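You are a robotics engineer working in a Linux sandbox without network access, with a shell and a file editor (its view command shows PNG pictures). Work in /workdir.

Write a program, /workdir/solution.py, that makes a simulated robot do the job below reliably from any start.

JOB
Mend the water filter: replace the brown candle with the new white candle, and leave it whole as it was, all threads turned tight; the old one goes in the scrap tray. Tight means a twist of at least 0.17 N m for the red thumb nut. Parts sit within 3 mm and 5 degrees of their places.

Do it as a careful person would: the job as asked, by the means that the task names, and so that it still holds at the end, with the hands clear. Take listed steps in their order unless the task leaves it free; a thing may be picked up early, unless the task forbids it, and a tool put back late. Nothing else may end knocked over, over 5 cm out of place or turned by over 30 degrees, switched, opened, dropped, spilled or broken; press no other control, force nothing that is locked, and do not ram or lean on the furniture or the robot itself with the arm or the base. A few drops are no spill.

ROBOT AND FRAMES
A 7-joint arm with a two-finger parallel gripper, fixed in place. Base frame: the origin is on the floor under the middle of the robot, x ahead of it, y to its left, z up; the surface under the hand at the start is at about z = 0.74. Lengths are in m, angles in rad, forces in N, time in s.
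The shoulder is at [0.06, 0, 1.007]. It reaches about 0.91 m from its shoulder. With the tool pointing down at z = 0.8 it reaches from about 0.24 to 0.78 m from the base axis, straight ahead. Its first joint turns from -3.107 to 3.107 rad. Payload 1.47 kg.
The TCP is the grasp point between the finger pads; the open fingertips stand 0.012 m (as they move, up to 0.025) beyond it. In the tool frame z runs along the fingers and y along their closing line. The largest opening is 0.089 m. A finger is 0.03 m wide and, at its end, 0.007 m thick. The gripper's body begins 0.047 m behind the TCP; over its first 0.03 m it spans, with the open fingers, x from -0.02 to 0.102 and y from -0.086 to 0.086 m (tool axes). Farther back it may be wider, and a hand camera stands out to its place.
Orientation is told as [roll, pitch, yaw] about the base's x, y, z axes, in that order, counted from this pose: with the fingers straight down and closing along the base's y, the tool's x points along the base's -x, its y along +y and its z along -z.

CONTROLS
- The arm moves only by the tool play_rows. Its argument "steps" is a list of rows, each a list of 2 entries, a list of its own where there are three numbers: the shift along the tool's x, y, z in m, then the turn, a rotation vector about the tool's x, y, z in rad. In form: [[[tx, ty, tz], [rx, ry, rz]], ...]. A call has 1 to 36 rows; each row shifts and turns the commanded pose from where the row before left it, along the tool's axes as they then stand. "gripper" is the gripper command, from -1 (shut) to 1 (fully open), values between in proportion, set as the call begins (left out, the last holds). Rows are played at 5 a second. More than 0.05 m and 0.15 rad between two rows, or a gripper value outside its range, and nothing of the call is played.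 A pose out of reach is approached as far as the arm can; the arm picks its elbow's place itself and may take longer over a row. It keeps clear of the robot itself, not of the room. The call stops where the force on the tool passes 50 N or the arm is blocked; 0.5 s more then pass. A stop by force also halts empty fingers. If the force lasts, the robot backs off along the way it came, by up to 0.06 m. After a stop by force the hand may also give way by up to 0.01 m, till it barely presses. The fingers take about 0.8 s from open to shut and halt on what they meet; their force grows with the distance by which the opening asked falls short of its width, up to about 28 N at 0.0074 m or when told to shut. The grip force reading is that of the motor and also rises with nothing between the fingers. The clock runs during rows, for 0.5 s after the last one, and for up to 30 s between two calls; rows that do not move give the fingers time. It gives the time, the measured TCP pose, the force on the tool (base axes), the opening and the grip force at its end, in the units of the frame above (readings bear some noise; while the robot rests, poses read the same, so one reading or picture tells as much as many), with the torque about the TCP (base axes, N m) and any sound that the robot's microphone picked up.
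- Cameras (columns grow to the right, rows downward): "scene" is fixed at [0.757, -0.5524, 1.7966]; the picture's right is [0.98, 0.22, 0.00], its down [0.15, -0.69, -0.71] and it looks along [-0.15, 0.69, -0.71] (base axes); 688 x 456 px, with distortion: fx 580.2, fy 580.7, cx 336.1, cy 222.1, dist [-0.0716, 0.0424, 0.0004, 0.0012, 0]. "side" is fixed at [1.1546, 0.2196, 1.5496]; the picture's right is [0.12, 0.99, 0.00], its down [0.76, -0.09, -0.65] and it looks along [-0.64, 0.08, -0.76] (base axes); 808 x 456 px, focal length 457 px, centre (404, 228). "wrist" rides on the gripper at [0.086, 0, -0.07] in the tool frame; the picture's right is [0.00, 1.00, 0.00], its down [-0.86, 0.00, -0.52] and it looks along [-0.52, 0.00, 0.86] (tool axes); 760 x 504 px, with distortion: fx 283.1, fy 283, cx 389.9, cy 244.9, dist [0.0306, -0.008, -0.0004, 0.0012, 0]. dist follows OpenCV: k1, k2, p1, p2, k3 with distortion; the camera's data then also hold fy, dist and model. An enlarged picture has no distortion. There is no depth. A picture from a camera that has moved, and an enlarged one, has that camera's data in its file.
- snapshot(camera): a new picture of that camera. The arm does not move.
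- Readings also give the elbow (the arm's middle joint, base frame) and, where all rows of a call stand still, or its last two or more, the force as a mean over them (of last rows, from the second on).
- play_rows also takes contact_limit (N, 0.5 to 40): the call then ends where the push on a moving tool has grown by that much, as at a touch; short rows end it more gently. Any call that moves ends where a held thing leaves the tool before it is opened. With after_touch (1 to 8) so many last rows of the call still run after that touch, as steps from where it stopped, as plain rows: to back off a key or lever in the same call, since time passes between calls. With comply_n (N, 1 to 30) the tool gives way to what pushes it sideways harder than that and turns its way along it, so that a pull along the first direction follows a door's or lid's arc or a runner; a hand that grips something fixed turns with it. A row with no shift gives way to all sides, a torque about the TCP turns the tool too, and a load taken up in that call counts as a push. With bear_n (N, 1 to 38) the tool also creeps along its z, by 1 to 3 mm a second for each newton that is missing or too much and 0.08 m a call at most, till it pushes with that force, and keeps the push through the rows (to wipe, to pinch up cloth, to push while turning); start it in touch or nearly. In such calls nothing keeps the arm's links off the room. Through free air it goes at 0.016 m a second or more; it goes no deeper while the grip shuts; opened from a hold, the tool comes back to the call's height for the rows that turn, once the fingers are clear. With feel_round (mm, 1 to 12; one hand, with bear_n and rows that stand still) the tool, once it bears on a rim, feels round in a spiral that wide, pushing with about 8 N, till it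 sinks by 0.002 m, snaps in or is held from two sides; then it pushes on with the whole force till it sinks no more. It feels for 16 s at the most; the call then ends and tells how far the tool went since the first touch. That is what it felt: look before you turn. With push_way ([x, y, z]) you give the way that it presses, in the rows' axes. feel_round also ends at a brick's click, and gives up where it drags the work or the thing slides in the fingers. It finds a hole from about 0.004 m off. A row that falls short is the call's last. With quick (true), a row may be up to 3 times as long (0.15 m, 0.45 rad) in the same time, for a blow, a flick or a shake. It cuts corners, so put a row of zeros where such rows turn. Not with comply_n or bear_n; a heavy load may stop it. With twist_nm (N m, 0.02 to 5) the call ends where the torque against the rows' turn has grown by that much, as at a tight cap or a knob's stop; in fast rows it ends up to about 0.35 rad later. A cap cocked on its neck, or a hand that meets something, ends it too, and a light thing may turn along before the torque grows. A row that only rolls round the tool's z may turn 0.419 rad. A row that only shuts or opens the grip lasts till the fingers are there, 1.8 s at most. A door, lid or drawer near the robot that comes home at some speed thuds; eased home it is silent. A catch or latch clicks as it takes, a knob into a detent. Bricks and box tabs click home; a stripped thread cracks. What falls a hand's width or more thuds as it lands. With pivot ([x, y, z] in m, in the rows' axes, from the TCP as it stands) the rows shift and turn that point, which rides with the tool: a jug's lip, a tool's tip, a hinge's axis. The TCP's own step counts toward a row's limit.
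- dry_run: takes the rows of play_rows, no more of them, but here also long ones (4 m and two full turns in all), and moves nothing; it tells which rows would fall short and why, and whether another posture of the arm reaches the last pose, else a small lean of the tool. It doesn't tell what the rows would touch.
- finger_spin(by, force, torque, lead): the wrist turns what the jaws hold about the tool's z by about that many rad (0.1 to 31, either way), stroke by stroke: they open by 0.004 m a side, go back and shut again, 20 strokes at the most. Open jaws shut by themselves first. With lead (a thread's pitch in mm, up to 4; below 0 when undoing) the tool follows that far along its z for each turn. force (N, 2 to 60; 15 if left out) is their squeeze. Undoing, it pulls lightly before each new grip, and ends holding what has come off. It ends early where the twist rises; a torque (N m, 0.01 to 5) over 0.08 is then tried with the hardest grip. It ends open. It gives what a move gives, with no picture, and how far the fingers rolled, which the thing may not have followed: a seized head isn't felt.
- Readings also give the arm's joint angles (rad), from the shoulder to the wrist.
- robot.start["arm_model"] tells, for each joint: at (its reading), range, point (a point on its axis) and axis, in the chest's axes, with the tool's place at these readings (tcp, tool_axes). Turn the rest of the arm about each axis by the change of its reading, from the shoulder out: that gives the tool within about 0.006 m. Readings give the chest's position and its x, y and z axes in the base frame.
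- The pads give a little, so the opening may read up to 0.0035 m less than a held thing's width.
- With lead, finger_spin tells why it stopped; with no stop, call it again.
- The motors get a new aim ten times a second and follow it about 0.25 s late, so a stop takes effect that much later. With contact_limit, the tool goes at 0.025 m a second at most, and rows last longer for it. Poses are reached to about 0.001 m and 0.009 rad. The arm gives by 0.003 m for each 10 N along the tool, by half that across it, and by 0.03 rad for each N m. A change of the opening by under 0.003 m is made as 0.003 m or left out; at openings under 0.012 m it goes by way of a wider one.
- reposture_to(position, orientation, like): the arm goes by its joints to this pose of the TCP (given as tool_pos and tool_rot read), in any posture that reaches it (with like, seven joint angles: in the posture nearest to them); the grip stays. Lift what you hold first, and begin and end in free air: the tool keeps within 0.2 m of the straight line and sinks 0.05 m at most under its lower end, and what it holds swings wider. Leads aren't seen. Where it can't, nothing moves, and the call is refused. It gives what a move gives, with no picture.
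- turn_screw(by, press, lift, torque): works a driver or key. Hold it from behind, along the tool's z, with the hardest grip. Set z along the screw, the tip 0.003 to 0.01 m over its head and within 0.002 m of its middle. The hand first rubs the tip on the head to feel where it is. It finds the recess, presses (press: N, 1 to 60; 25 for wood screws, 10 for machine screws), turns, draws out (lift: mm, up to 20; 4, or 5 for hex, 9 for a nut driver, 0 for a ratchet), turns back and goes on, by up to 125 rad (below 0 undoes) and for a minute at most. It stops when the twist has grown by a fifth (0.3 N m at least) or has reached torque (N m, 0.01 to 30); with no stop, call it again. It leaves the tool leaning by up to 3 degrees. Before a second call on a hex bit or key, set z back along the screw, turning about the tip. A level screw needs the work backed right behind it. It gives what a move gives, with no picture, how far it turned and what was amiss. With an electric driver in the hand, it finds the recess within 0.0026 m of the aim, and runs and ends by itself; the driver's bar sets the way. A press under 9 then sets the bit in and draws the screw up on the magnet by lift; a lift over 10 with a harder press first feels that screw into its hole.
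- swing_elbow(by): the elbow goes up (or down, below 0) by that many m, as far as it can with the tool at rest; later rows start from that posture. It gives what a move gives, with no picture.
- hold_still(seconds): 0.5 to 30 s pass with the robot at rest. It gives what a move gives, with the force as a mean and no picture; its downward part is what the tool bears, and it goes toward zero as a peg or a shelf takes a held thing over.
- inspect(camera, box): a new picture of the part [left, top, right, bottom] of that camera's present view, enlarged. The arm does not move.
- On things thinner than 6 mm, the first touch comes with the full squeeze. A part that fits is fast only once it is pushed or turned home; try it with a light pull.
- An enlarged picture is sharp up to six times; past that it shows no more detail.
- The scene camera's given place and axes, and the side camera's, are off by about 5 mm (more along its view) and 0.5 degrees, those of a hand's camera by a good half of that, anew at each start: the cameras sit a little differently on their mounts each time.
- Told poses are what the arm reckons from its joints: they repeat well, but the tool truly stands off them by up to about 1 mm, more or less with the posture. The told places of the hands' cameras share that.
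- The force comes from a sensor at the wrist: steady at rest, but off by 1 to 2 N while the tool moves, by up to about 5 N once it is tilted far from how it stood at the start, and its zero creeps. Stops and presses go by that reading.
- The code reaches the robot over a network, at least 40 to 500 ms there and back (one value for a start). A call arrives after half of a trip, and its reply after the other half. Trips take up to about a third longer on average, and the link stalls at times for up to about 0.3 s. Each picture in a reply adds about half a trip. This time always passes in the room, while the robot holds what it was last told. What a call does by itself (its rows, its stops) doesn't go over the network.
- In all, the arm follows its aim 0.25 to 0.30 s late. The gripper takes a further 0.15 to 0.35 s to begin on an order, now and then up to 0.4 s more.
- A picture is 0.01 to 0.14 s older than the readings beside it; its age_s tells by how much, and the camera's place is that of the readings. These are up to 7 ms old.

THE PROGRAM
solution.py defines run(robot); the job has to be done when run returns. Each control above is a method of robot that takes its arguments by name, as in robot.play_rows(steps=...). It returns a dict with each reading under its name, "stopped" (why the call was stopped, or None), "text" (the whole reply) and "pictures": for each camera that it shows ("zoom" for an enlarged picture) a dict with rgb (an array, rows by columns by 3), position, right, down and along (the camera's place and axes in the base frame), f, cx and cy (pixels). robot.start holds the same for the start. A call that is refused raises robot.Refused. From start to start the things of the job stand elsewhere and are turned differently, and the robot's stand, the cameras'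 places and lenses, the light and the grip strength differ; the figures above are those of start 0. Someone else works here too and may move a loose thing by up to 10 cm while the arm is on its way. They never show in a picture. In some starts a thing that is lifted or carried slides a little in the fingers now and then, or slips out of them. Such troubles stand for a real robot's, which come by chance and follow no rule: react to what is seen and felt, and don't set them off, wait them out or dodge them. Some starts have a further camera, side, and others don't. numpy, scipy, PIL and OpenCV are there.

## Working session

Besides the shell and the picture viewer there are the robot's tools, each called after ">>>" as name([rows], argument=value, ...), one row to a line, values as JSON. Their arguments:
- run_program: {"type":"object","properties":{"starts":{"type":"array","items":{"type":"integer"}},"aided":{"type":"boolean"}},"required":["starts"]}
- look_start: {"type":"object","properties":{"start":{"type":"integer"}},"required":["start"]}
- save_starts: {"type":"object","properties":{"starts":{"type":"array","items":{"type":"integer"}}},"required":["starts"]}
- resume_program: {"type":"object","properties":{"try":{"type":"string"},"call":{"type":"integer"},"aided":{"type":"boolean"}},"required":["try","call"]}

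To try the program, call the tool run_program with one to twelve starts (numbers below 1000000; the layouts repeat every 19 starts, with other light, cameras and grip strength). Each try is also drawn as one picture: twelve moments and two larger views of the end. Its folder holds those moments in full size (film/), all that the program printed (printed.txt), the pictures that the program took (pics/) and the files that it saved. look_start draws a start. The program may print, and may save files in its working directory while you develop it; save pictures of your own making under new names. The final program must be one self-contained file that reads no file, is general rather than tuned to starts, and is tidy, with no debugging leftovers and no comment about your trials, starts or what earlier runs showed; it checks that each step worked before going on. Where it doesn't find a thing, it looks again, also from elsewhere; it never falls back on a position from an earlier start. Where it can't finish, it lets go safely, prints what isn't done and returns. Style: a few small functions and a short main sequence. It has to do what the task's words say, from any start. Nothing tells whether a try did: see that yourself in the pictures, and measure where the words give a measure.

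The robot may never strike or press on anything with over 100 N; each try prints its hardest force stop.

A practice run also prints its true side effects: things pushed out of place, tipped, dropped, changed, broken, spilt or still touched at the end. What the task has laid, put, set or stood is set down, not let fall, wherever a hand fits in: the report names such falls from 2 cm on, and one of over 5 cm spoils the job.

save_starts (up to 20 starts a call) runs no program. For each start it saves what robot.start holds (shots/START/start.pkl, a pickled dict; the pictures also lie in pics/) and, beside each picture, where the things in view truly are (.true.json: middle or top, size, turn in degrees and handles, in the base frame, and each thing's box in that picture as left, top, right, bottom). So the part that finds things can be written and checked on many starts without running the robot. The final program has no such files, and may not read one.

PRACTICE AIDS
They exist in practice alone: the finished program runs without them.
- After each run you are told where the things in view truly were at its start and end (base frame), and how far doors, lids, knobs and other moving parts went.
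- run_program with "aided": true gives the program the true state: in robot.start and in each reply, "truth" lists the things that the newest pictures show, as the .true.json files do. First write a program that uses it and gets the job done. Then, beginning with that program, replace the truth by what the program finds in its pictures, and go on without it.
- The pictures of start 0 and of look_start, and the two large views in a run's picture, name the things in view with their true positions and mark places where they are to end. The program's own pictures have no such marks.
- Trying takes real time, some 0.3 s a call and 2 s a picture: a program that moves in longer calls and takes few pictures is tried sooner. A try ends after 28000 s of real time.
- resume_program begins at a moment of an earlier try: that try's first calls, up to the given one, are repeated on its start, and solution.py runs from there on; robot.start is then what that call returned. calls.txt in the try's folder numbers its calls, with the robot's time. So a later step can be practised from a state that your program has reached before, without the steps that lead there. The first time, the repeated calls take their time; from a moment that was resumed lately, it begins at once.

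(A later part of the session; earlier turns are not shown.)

View /workdir/w/m.png

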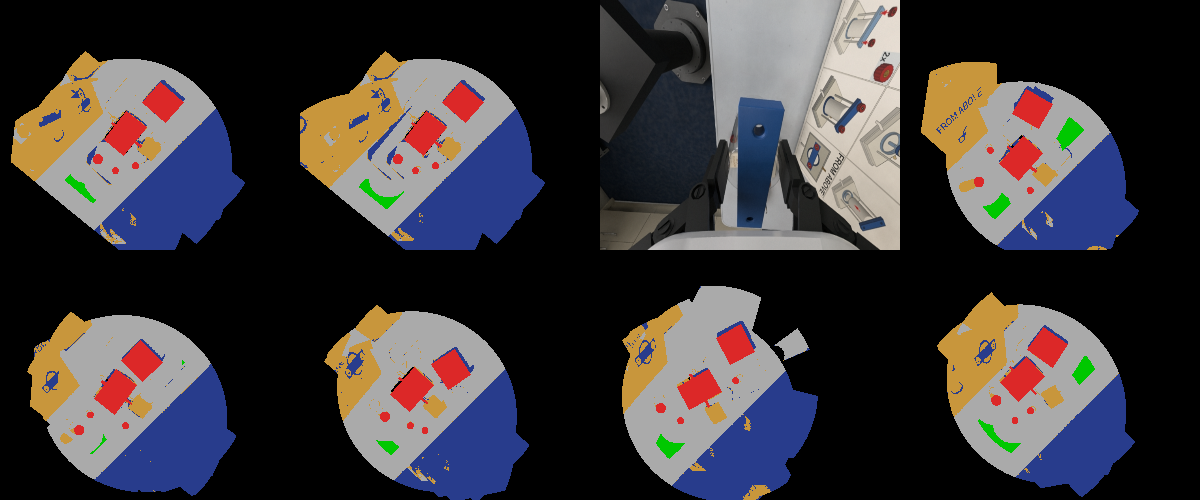

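```bash
cd /workdir && wc -l src/*.py && cat src/a_shapes.py src/b_sight.py
```

```text
  180 src/a_shapes.py
  197 src/b_sight.py
  124 src/c_arm.py
  145 src/d_bench.py
  455 src/e_job.py
  115 src/z_debug.py
   49 src/z_exp1.py
   34 src/z_exp2.py
    8 src/z_state.py
 1307 total
"""Mend the water filter: swap its brown candle for the white one.

Every part is a few coloured convex solids. Their outlines are fitted to the pictures to find the
parts, to see how they sit in the fingers and to check each step.
"""
from contextlib import suppress
from functools import partial
from itertools import combinations, islice, product

import cv2
import numpy as np
from numpy.linalg import inv, norm
from scipy.spatial import ConvexHull
from scipy.spatial.transform import Rotation

TABLE = 0.74
SHOULDER = np.array([0.06, 0, 1.007])
UP = np.array([0, 0, 1.0])


class Mishap(Exception):
    """A move went wrong; the step can be tried again."""


class Stuck(Exception):
    """A step can't be done."""


# ---------------------------------------------------------------- frames and shapes

def frame(xyz=(0, 0, 0), yaw=0.0, pitch=0.0, roll=0.0):
    pose = np.eye(4)
    pose[:3, :3] = Rotation.from_euler('xyz', [roll, pitch, yaw]).as_matrix()
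    pose[:3, 3] = xyz
    return pose


def moved(pose, shift, turn=(0, 0, 0)):
    """The pose shifted, and turned about its origin, in the axes that it is given in."""
    out = pose.copy()
    out[:3, :3] = cv2.Rodrigues(np.asarray(turn, float))[0] @ pose[:3, :3]
    out[:3, 3] += shift
    return out


def apply(pose, points):
    return np.asarray(points) @ pose[:3, :3].T + pose[:3, 3]


def wrap(angle, period=2 * np.pi):
    return (angle + period / 2) % period - period / 2


def heading(vector):
    return np.arctan2(vector[1], vector[0])


def tilt(pose):
    return np.arccos(np.clip(pose[2, 2], -1, 1))


class Solid:
    """A convex body; traced if its outline shows as the end of its colour, hollow if it hides nothing."""

    def __init__(self, colour, points, traced=True, hollow=False):
        self.colour, self.points, self.traced, self.hollow = colour, np.array(points, float), traced, hollow
        self.planes = np.unique(ConvexHull(self.points).equations.round(7), axis=0)
        self.inside = np.concatenate([share * self.points + (1 - share) * self.points.mean(0) for share in (0.3, 0.7)])

    def at(self, pose, traced=True):
        return Solid(self.colour, apply(pose, self.points), self.traced and traced, self.hollow)

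    def crossed(self, eye, targets):
        """How far along the way from eye to each target the body begins; inf if it is missed."""
        rate = (targets - eye) @ self.planes[:, :3].T + 1e-12
        share = -(self.planes[:, :3] @ eye + self.planes[:, 3]) / rate
        enter = np.where(rate < 0, share, 0).max(1)
        return np.where(enter < np.where(rate > 0, share, np.inf).min(1), enter, np.inf)


def lathe(colour, profile, **kind):
    turn = np.linspace(0, 2 * np.pi, 32 if kind.get('traced', True) else 12, endpoint=False)
    return Solid(colour, [(r * np.cos(a), r * np.sin(a), z) for r, z in profile for a in turn], **kind)


def rod(colour, radius, low, high, **kind):
    return lathe(colour, [(radius, low), (radius, high)], **kind)


def block(colour, xs, ys, zs, **kind):
    return Solid(colour, list(product(xs, ys, zs)), **kind)


def traced(solids):
    return [solid for solid in solids if solid.traced]


def corners(solids):
    return np.concatenate([solid.points for solid in solids])


def middle(solids):
    return (corners(solids).min(0) + corners(solids).max(0)) / 2


def lowest(pose, solids):
    return apply(pose, corners(solids))[:, 2].min()


def settled(pose, solids):
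    """The pose in which a thing that is let go comes to stand or lie."""
    axis = np.cross(pose[:3, 2], UP)
    level = moved(pose, 0, wrap(tilt(pose), np.pi / 2) * axis / (norm(axis) + 1e-9))
    return moved(level, (lowest(pose, solids) - lowest(level, solids)) * UP)


class Part:
    """A piece of the filter. Its frame has the origin in the middle of its foot.

    seat: its place on the base. entry: how far above that it first meets its peg or studs.
    width: what the fingers span. hold: the heights at which they take it, standing and lying.
    depth: how far beyond the TCP that point is held. room: the radius it needs on the table.
    """

    def __init__(self, solids, seat, entry, width, hold, depth, room):
        self.solids, self.seat, self.entry = solids, frame(seat), entry
        self.width, self.hold, self.depth, self.room = width, hold, depth, room


STUD, PLATE, FILTER_TOP = 0.046, 0.03, 0.148
THREAD, LEAD = 0.0063, 0.001 / (2 * np.pi)
NUTS = ('left nut', 'right nut')


def thumb_nut(x):
    solids = [rod('red', 0.0117, 0.004, 0.015), rod('brass', 0.00485, 0.015, 0.0152),
              rod('boss', 0.006, 0, 0.004, traced=False)]
    return Part(solids, (x, 0, 0.133), 0.015, 0.024, (0.009, 0.0095), 0.018, 0.05)


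def candle(colour):
    body = [(0.018, 0.0083), (0.018, 0.0706), (0.017, 0.074), (0.0134, 0.078), (0.004, 0.08)]
    solids = [rod('blue', 0.0183, 0, 0.0083), lathe(colour, body)]
    return Part(solids, (0, 0, PLATE), 0.023, 0.036, (0.061, 0.05), 0.014, 0.07)


def housing():
    solids = [block('blue', (-0.06, 0.06), (-0.0139, 0.0139), (0.0917, 0.103)),
              rod('glass', 0.028, 0, 0.0917, traced=False, hollow=True)]
    return Part(solids, (0, 0, PLATE), 0.027, 0.056, (0.074, 0.05), 0.015, 0.08)


PARTS = {'left nut': thumb_nut(-STUD), 'right nut': thumb_nut(STUD), 'housing': housing(),
         'brown candle': candle('brown'), 'white candle': candle('white')}
SHAPES = {name: part.solids for name, part in PARTS.items()}
SHAPES['tray'] = [block('black', (-0.055, 0.055), (-0.06, 0.06), (0, 0.021), hollow=True)]
SHAPES['base'] = [
    rod('blue', 0.0333, PLATE, PLATE + 0.009, hollow=True),
    rod('brass', 0.0033, 0.05, 0.069).at(frame((0, 0, 0.021), roll=-np.pi / 2)),
    block('white', (-0.072, 0.072), (-0.051, 0.051), (0, PLATE), traced=False),
    rod('steel', 0.003, 0, 0.03, traced=False).at(frame((0, -0.05, 0.02), roll=np.pi / 2)),
    *(rod('steel', 0.0035, PLATE, FILTER_TOP, traced=False).at(frame((x, 0, 0))) for x in (-STUD, STUD))]


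def fingertip(opening):
    """How far the fingers end beyond the TCP."""
    return np.interp(opening, [0.03, 0.056, 0.075, 0.089], [0.0245, 0.021, 0.017, 0.012])


def hand_shape(opening):
    """Fingers, body, wrist, motor and camera, in the hand's frame: z up the hand, the camera at -x."""
    tip, inner = -fingertip(opening), opening / 2 - 0.0005
    side = [(inner, tip), (inner + 0.009, tip), (inner + 0.018, tip + 0.012), (inner, 0.047),
            (inner + 0.045, 0.047)]
    fingers = [Solid('hand', [(x, sign * y, z) for x in (-0.0155, 0.0155) for y, z in side])
               for sign in (-1, 1)]
    return fingers + [block('hand', (-0.021, 0.021), (-0.065, 0.065), (0.047, 0.15)),
                      block('hand', (-0.055, 0.055), (-0.055, 0.055), (0.15, 0.3)),
                      block('hand', (0.02, 0.052), (-0.025, 0.025), (0.08, 0.15)),
                      block('hand', (-0.102, -0.06), (-0.016, 0.016), (0.047, 0.1))]


# ---------------------------------------------------------------- pictures

def ramp(values, low, high):
    return np.clip((values - low) / (high - low), 0, 1)


def grey_gains(rgb):
    """The channel gains that turn the table, the bluest of the pale things in view, plain grey."""
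    pixels = rgb.reshape(-1, 3) + 1.0
    pale = pixels[(pixels.min(1) > 100) & (pixels.max(1) < 1.4 * pixels.min(1))]
    warmth = np.log(pale[:, 0] / pale[:, 2])
    table = np.median(pale[warmth < np.percentile(warmth, 10) + 0.04], axis=0)
    return table[1] / table


def colour_maps(rgb):
    """How much each pixel is of each colour, from 0 to 1."""
    r, g, b = cv2.split(cv2.GaussianBlur(rgb, (0, 0), 0.6))
    warmth, hue = (r - b) / (r + 15), (g - b) / np.maximum(r - b, 1)
    strong = ramp(warmth, 0.3, 0.55)
    return {
        'red': ramp((r - g) / (r + 15), 0.2, 0.55) * ramp(hue, 0.26, 0.14),
        'brown': strong * ramp(hue, 0.14, 0.24) * ramp(hue, 0.56, 0.46),
        'brass': strong * ramp(hue, 0.42, 0.58),
        'blue': np.maximum(ramp((b - r) / (b + 40), 0.17, 0.36), ramp(b - r, 15, 32) * ramp(b, 85, 110)),
        'white': ramp(warmth, 0.02, 0.085) * ramp(warmth, 0.4, 0.28) * ramp(g, 40, 70),
        'black': ramp(g, 85, 52) * ramp(abs(r - b) / (g + 30), 0.25, 0.15),
        'table': ramp(abs(warmth), 0.075, 0.045) * ramp(g, 70, 100),
    }


def camera_pose(picture):
    pose = frame(picture['position'])
    axes = np.column_stack([picture['right'], picture['down'], picture['along']])
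    pose[:3, :3] = Rotation.from_matrix(axes).as_matrix()
    return pose


class View:
    """A picture, its camera, and the solids that ride with the camera and stand in its way."""

    def __init__(self, picture, gains, mount=np.eye(4), hand=()):
        self.camera, self.hand = camera_pose(picture) @ mount, list(hand)
        self.focal = np.array([picture['f'], picture.get('fy') or picture['f']])
        self.centre = np.array([picture['cx'], picture['cy']])
        self.dist = np.zeros(5) if picture.get('dist') is None else np.array(picture['dist'], float)
        self.rgb = np.float32(picture['rgb']) * np.float32(gains)
        self.size = np.array(self.rgb.shape[1::-1])
        self.maps = colour_maps(self.rgb)

    def project(self, points, camera=None):
        """The pixels of the points, and the size of a pixel at each, in m."""
        camera = self.camera if camera is None else camera
        local = (np.atleast_2d(points) - camera[:3, 3]) @ camera[:3, :3]
        depth = np.maximum(local[:, 2], 1e-3)
        x, y = np.clip(local[:, :2].T / depth, -1.8, 1.8)
        k1, k2, p1, p2, k3 = self.dist
        r2 = np.minimum(x * x + y * y, 3)
        bulge = 1 + r2 * (k1 + r2 * (k2 + r2 * k3))
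        flat = np.column_stack([x * bulge + 2 * p1 * x * y + p2 * (r2 + 2 * x * x),
                                y * bulge + 2 * p2 * x * y + p1 * (r2 + 2 * y * y)])
        return flat * self.focal + self.centre, depth / self.focal[0]

    def at_height(self, pixel, z):
        """The point at height z that a pixel shows."""
        flat = ((np.array(pixel, float) - self.centre) / self.focal).reshape(1, 1, 2)
        ray = self.camera[:3, :3] @ np.append(cv2.undistortPoints(flat, np.eye(3), self.dist), 1)
        return self.camera[:3, 3] + ray * (z - self.camera[2, 3]) / min(ray[2], -1e-3)

    def sight(self, points, others):
        """Which points lie in the picture and behind no other solid, and the colour that each lies on."""
        pixels = self.project(points)[0]
        nearest, colours = np.full(len(pixels), np.inf), np.full(len(pixels), None)
        for solid, pose in [*others, *self.hand]:
            if not solid.hollow:
                back = inv(pose)
                begins = solid.crossed(apply(back, self.camera[:3, 3]), apply(back, points))
                colours[begins < nearest] = solid.colour
                nearest = np.minimum(nearest, begins)
        return ((pixels > 2) & (pixels < self.size - 3)).all(1) & (nearest > 0.996), colours

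    def sample(self, image, pixels):
        return cv2.remap(image, np.float32(pixels), None, cv2.INTER_LINEAR, borderMode=cv2.BORDER_REPLICATE)

    def blobs(self, colour, least=12):
        """The middles and areas, in pixels, of the patches of a colour."""
        _, _, stats, middles = cv2.connectedComponentsWithStats(np.uint8(self.maps[colour] > 0.5))
        return [(pixel, area) for pixel, area in zip(middles[1:], stats[1:, cv2.CC_STAT_AREA]) if area >= least]

    def cover(self, solids, pose):
        """A quick measure of how well the insides of the solids have their colours."""
        return sum(self.sample(self.maps[solid.colour], self.project(apply(pose, solid.inside))[0][None]).mean()
                   for solid in traced(solids))

    def outline(self, solid, pose, count=64):
        """Points round a solid's outline, in its own frame, and the outward normals in the picture."""
        pixels = self.project(apply(pose, solid.points))[0]
        start = cv2.convexHull(np.float32(pixels), returnPoints=False).ravel()
        end = np.roll(start, -1)
        side = pixels[end] - pixels[start]
        length = norm(side, axis=1) + 1e-9
        run = np.cumsum(length)
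        along = (np.arange(count) + 0.5) / count * run[-1]
        k = np.searchsorted(run, along)
        share = ((run[k] - along) / length[k])[:, None]
        points = solid.points[start[k]] * share + solid.points[end[k]] * (1 - share)
        return points, side[k, ::-1] * [1, -1] / length[k, None]

    def edges(self, colour, pixels, normals, span, alike):
        """How far along each normal the colour ends, in pixels within span, and whether it does.

        Where the ground is of a like colour, a step in brightness counts as its end.
        """
        ticks, pace = np.arange(-20, 21), max(span / 16, 0.5)
        lines = pixels[:, None] + normals[:, None] * (ticks * pace)[:, None]
        width = 4 if pace < 1 else 2
        shade, rgb = self.sample(self.maps[colour], lines), self.sample(self.rgb, lines)

        def mean(values, inner, outer):
            kernel = np.float32([[inner] * width + [0] + [outer] * width]) / width
            return cv2.filter2D(values, -1, kernel, borderType=cv2.BORDER_REPLICATE)
        step = mean(shade, 1, 0) * ramp(abs(mean(np.log(rgb[..., 1] + 10), 1, -1)), 0, 0.12)
        drop = np.maximum(mean(shade, 1, -1), 0.8 * step * alike[:, None])
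        best = (drop * np.exp(-(ticks * pace / span) ** 2 / 2)).argmax(1)
        weight = ((np.gradient(rgb, axis=1) ** 2).sum(2) + 1e-6) * (abs(ticks - ticks[best, None]) <= width)
        return (weight @ ticks) / weight.sum(1) * pace, drop[np.arange(len(best)), best] > 0.35

    def matches(self, solids, pose, others, reach):
        """For each solid in sight: outline points, normals, edge pixels, and which have an edge."""
        for solid in traced(solids):
            points, normals = self.outline(solid, pose)
            rest = [*others, *((other, pose) for other in solids if other is not solid)]
            seen, ground = self.sight(apply(pose, points), rest)
            seen &= self.sight(apply(pose, 0.94 * points + 0.06 * solid.points.mean(0)), rest)[0]
            if seen.sum() >= 6:
                points, normals = points[seen], normals[seen]
                pixels, scale = self.project(apply(pose, points))
                offset, found = self.edges(solid.colour, pixels, normals, max(reach / scale.mean(), 2.5),
                                           ground[seen] == solid.colour)
                yield points, normals, pixels + normals * offset[:, None], found


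FINE = (0.012, 0.012, 0.008, 0.005, 0.003, 0.002, 0.0015, 0.0015)
COARSE = (0.016, 0.01, 0.005)
FLAT = (0.01, 0.01, 0, 0, 0, 0.2)
FREE = (0.01, 0.01, 0.004, 0.15, 0.15, 0.3)


def fit(views, solids, pose, slack, others=(), axes=np.eye(4), mount_slack=(0,) * 6, reaches=FINE):
    """Move the pose till the outlines of the solids lie on the edges in the pictures.

    slack tells how far it may shift along and turn about the given axes, mount_slack the same for
    the camera on its mount. Gives the share of the outlines that fits, the pose and the mount.
    """
    slack = np.array([*slack, *mount_slack], float)
    told, local = [view.camera for view in views], inv(axes) @ pose

    def state(x):
        steps = (x * slack).reshape(4, 3)
        return axes @ moved(local, *steps[:2]), moved(np.eye(4), *steps[2:])

    def misfit(x, pairs):
        pose, mount = state(x)
        gaps = []
        for view, camera, points, normals, goal, _ in pairs:
            pixels, scale = view.project(apply(pose, points), camera @ mount)
            gaps.append(((pixels - goal) * normals).sum(1) * scale / np.hypot(0.0002, 0.6 * scale))
        return np.concatenate(gaps)

    x, free, score = np.zeros(12), np.flatnonzero(slack), 0.0
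    for reach in reaches:
        pose, mount = state(x)
        for view, camera in zip(views, told):
            view.camera = camera @ mount
        pairs = [(view, camera, *match) for view, camera in zip(views, told)
                 for match in view.matches(solids, pose, others, reach)]
        if not pairs:
            return 0.0, pose, mount
        found, gap = np.concatenate([pair[-1] for pair in pairs]), misfit(x, pairs)
        slope = np.column_stack([misfit(x + 0.01 * np.eye(12)[k], pairs) - gap for k in free]) / 0.01
        step = np.zeros(len(free))
        for _ in range(4):
            weight = 0.1 * found / (1 + ((gap + slope @ step) * 0.0008 / reach) ** 2)
            step = -np.linalg.solve(slope.T * weight @ slope + np.eye(len(free)), slope.T * weight @ gap + x[free])
        x[free] += step
        score = (found & (abs(gap + slope @ step) < 3)).sum() / (len(found) + 10)
    return score, *state(x)


def best_fit(views, solids, guesses, slack, others=(), axes=np.eye(4)):
    """The best score and pose that any of the guesses leads to."""
    rough = [fit(views, solids, guess, slack, others, axes, reaches=COARSE) for guess in guesses]
    rough.sort(key=lambda result: -result[0])
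    fine = [fit(views, solids, pose, slack, others, axes, reaches=FINE[2:])[:2] for _, pose, _ in rough[:6]]
    return max(fine, key=lambda result: result[0], default=(0.0, None))
```

```bash
cd /workdir && cat src/c_arm.py src/d_bench.py
```

```text
# ---------------------------------------------------------------- arm

TOOL_AXES = np.array([-1, 1, -1])
STILL = [[0, 0, 0], [0, 0, 0]]


def mid_yaw(xyz):
    """The hand's yaw at the middle of the wrist's range; its camera then points away from the robot."""
    return heading(np.asarray(xyz) - SHOULDER) - np.pi


def angles(pose):
    """Yaw, pitch and roll of a pose of the hand, the yaw counted within the wrist's range."""
    roll, pitch, yaw = Rotation.from_matrix(pose[:3, :3]).as_euler('xyz')
    return np.array([mid_yaw(pose[:3, 3]) + wrap(yaw - mid_yaw(pose[:3, 3])), pitch, roll])


def wrist_turn(pose):
    return abs(angles(pose)[0] - mid_yaw(pose[:3, 3]))


def overreach(pose):
    """By how much the wrist would have to stand farther from the shoulder than it can."""
    wrist = apply(pose, (0, 0, 0.247)) - SHOULDER
    return max(0.0, np.hypot(norm(wrist[:2]) - 0.076, wrist[2]) - 0.64)


def inward(xyz):
    """The level direction from a point toward the robot."""
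    return frame(yaw=mid_yaw(xyz))[:3, 0]


def drawn_in(pose, fits):
    """The pose, moved toward the robot till it fits."""
    while not fits(pose) and norm((pose[:3, 3] - SHOULDER)[:2]) > 0.3:
        pose = moved(pose, 0.004 * inward(pose[:3, 3]))
    return pose


def within_reach(pose):
    return drawn_in(pose, lambda pose: not overreach(pose))


class Arm:
    """Moves the hand. Its poses are those of the TCP, with z up the hand and the camera at -x."""

    def __init__(self, robot):
        self.robot, self.reading, self.width = robot, robot.start, None

    @property
    def pose(self):
        return frame(self.reading['tool_pos'], *self.reading['tool_rot'][::-1])

    def play(self, rows, **options):
        """Play rows; true if all were played."""
        for k in range(0, len(rows), 36):
            self.reading = self.robot.play_rows(steps=rows[k:k + 36], **options)
            if self.width and (self.reading['opening'] < self.width - 0.008
                               or 'left the tool' in str(self.reading['stopped'])):
                self.width = None
                raise Mishap('it slipped in the fingers')
            if self.reading['stopped']:
                return False
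        return True

    def rows_to(self, goal, pace=0.04, turn=0.14):
        start = self.pose
        first, shift, swing = angles(start), goal[:3, 3] - start[:3, 3], angles(goal) - angles(start)
        count = int(max(norm(shift) / pace, norm(swing) / turn)) + 1
        path = [frame(start[:3, 3] + shift * s, *(first + swing * s)) for s in np.linspace(0, 1, count + 1)]
        steps = [inv(a) @ b for a, b in zip(path, path[1:])]
        return [[(TOOL_AXES * step[:3, 3]).tolist(),
                 (TOOL_AXES * Rotation.from_matrix(step[:3, :3]).as_rotvec()).tolist()] for step in steps]

    def can_reach(self, goal):
        return 'would fall short' not in self.robot.dry_run(steps=self.rows_to(goal, 0.1, 0.3))

    def go(self, goal, pace=0.04, exact=False):
        """Move through free air."""
        for _ in range(3 if exact else 1):
            error = inv(goal) @ self.pose
            if norm(error[:3, 3]) < 0.0003 and norm(error[:3, :3] - np.eye(3)) < 0.004:
                return
            if not self.play(self.rows_to(goal, pace) + [STILL]):
                raise Mishap(f'the arm was stopped: {self.reading["stopped"]}')

    def touch(self, goal, pace=0.005, force=4):
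        """Move gently; true if something was met on the way."""
        return not self.play(self.rows_to(goal, pace), contact_limit=force)

    def spin(self, angle, rise=0.0, pace=0.41, **options):
        """Turn about the hand's axis, anticlockwise from above; true if nothing stopped it."""
        count = int(abs(angle) / pace) + 1
        return self.play([[[0, 0, -rise / count], [0, 0, -angle / count]]] * count, **options)

    def twist(self):
        """The torque on the hand about the upright, as the mean of a few readings."""
        return np.mean([self.robot.hold_still(seconds=0.5)['wrist_torque'][2] for _ in range(3)])

    def open(self, width=0.089):
        self.width = None
        self.play([STILL], gripper=float(min(2 * width / 0.089 - 1, 1)))

    def shut(self, width):
        """Grip a thing of this width."""
        self.play([STILL], gripper=-1)
        if abs(self.reading['opening'] - width) > 0.005:
            raise Mishap('the fingers did not close on it')
        self.width = width

    def still_holds(self):
        """Let the fingers settle, and tell whether anything is between them."""
        self.width = None
        self.play([STILL] * 5)
        self.width = self.reading['opening'] if self.reading['opening'] > 0.01 else None
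        return bool(self.width)

    def unwind(self, goal):
        """Go to the pose with the elbow up and the wrist within its range."""
        yaw, out = angles(goal)[0], mid_yaw(goal[:3, 3]) + np.pi
        self.reading = self.robot.reposture_to(position=goal[:3, 3].tolist(), orientation=[0, 0, float(wrap(yaw))],
                                               like=[float(out), 0, 0, 1.8, 0, 1.4, float(out - yaw - np.pi)])


# ---------------------------------------------------------------- what stands where

CELL = 0.004
GRID = np.dstack(np.meshgrid(np.arange(-0.1, 1.1, CELL), np.arange(-0.8, 0.9, CELL), [TABLE]))
UNSEEN, BARE, TALL, OTHER = range(4)


def cells(points):
    """The column and row of the table's grid under each point."""
    index = np.round((np.atleast_2d(points)[:, :2] - GRID[0, 0, :2]) / CELL).astype(np.int32)
    return np.clip(index, 0, np.int32(GRID.shape[1::-1]) - 1)


def under(grid, points):
    return grid[tuple(cells(points).T[::-1])]


def inset(mask):
    """How far inside the mask each cell lies, in m."""
    return cv2.distanceTransform(np.uint8(mask), cv2.DIST_L2, 5) * CELL


class Bench:
    """The poses of the things as last seen, and a map of the rest of the table."""

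    def __init__(self):
        self.poses = {}
        self.ground = np.full(GRID.shape[:2], UNSEEN, np.uint8)

    def seat(self, name):
        return self.poses['base'] @ PARTS[name].seat

    def over(self, name, point, half):
        """Whether the point lies within a rectangle round the middle of a thing."""
        return name in self.poses and (abs(apply(inv(self.poses[name]), point)[:2]) < half).all()

    def middle(self, name, pose=None):
        return apply(self.poses[name] if pose is None else pose, middle(SHAPES[name]))

    def above_seat(self, name):
        """How far straight above its place on the base a part stands; inf if it is elsewhere."""
        offset = inv(self.seat(name)) @ self.poses[name]
        return offset[2, 3] if norm(offset[:2, 3]) < 0.003 and tilt(offset) < 0.09 else np.inf

    def riders(self, name):
        """The parts that move with a thing."""
        return [part for part in PARTS if name == 'base' and part in self.poses and self.above_seat(part) < 0.012]

    def solids(self, name):
        """A thing's solids, with those of its riders, in its own frame."""
        return SHAPES[name] + [solid.at(inv(self.poses[name]) @ self.poses[part], 'candle' not in part)
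                               for part in self.riders(name) for solid in SHAPES[part]]

    def others(self, name=None):
        """All solids but those of this thing and its riders, each with its pose."""
        own = [name, *self.riders(name)]
        return [(solid, pose) for other, pose in self.poses.items() if other not in own for solid in SHAPES[other]]

    def put(self, name, pose):
        for part in self.riders(name):
            self.poses[part] = pose @ inv(self.poses[name]) @ self.poses[part]
        self.poses[name] = pose

    def chart(self, view):
        """Note which of the table near the camera is bare, and where pale things stand up from it."""
        near = norm(GRID[..., :2] - view.camera[:2, 3], axis=2) < 0.42
        near[near] = view.sight(GRID[near], self.others())[0]
        pixels = view.project(GRID[near])[0].round().astype(int).T[::-1]
        bare = cv2.blur(view.maps['table'], (5, 5))[tuple(pixels)] > 0.5
        self.ground[near] = np.where(bare, BARE, np.where(view.rgb[..., 0][tuple(pixels)] > 80, TALL, OTHER))

    def heights(self, but=None):
        """The height of the known things over the table's grid."""
        heights = np.full(GRID.shape[:2], TABLE, np.float32)
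        placed = [apply(pose, solid.points) for solid, pose in self.others(but)]
        for points in sorted(placed, key=lambda points: points[:, 2].max()):
            cv2.fillConvexPoly(heights, cv2.convexHull(cells(points)), float(points[:, 2].max()))
        return heights

    def crowding(self, name, opening):
        """A function that tells how badly the hand, at a pose, crowds things other than this one."""
        share = np.linspace(0, 1, 11)[:, None]
        hand = np.concatenate([a + share * (b - a) for solid in hand_shape(opening)
                               for a, b in combinations(solid.points, 2)])
        known = self.heights(name)
        layers = [(10, known), (2, cv2.dilate(known, np.ones((3, 3)))), (0.5, cv2.dilate(known, np.ones((9, 9)))),
                  (1, TABLE + np.minimum(3 * inset(self.ground == TALL), 0.3))]

        def cost(pose):
            points = apply(pose, hand)
            return sum(weight * max(0, (under(layer, points) - points[:, 2]).max()) for weight, layer in layers)
        return cost

    def headroom(self):
        """How far each cell is from anything so large that it may stand higher than the filter."""
        far = norm(GRID[..., :2] - SHOULDER[:2], axis=2) > 0.35
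        large = inset((self.ground == TALL) & far & (self.heights() < TABLE + 0.001)) > 0.05
        return inset(~large) - 0.05

    def room(self, but=None):
        """How far each cell is from the nearest thing or edge."""
        return inset((cv2.medianBlur(self.ground, 5) == BARE) & (self.heights(but) < TABLE + 0.001))

    def free_spots(self, name):
        """Bare spots of the table with room for a part, those nearest to the filter first."""
        out = norm(GRID[..., :2] - SHOULDER[:2], axis=2)
        good = (self.room(name) > PARTS[name].room) & (out > 0.32) & (out < 0.62)
        spots = GRID[::5, ::5][good[::5, ::5]]
        return sorted(spots, key=lambda spot: norm(spot - self.poses['base'][:3, 3]))[:40]

    def guesses(self, name, view, turns):
        """For each patch of one of a thing's colours: resting poses that would explain it."""
        solids, others = self.solids(name), self.others(name)
        likely = (inset(self.ground == TALL) < 0.04) & (inset(self.ground != BARE) < 0.09) | (name == 'base')
        keys = [solid for solid in traced(solids) if solid.colour != 'brass' or name == 'base']
        for solid, floor in product(keys, (TABLE, TABLE + PLATE) if name in PARTS else (TABLE,)):
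            size = np.prod(np.sort(np.ptp(solid.points, axis=0))[1:])
            rests = [moved(turn, (floor - apply(turn, corners(solids))[:, 2].min()) * UP) for turn in turns]
            centres = [apply(rest, middle([solid])) for rest in rests]
            for pixel, area in view.blobs(solid.colour):
                point = view.at_height(pixel, centres[0][2])
                if (0.08 < area * view.project(point)[1][0] ** 2 / size < 2.5
                        and 0.2 < norm(point - SHOULDER) < 0.95 and under(likely, point)[0]
                        and (floor == TABLE or self.over('base', point, (0.08, 0.06)))
                        and view.sight([point], others)[1][0] != solid.colour):
                    yield [moved(rest, view.at_height(pixel, centre[2]) - centre)
                           for rest, centre in zip(rests, centres)]

    def locate(self, name, views, near=None):
        """Search pictures for a thing, standing or fallen; gives the best score and pose."""
        solids, yaws = self.solids(name), np.arange(24) * np.pi / 12
        turns = [frame(yaw=yaw) for yaw in (yaws[:1] if name in PARTS and name != 'housing' else yaws)]
        if name in PARTS:
            turns += [frame(yaw=yaw, roll=np.pi / 2) for yaw in yaws[::2]] + [frame(roll=np.pi)] * (name in NUTS)
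        guesses = []
        for view in views:
            for group in self.guesses(name, view, turns):
                if near is None:
                    guesses += sorted(group, key=lambda pose: -view.cover(solids, pose))[:3]
                else:
                    guesses += [pose for pose in group if norm(self.middle(name, pose) - near) < 0.06]
        slack = FREE if name in PARTS and near is not None else FLAT
        return best_fit(views, solids, guesses, slack, self.others(name))
```

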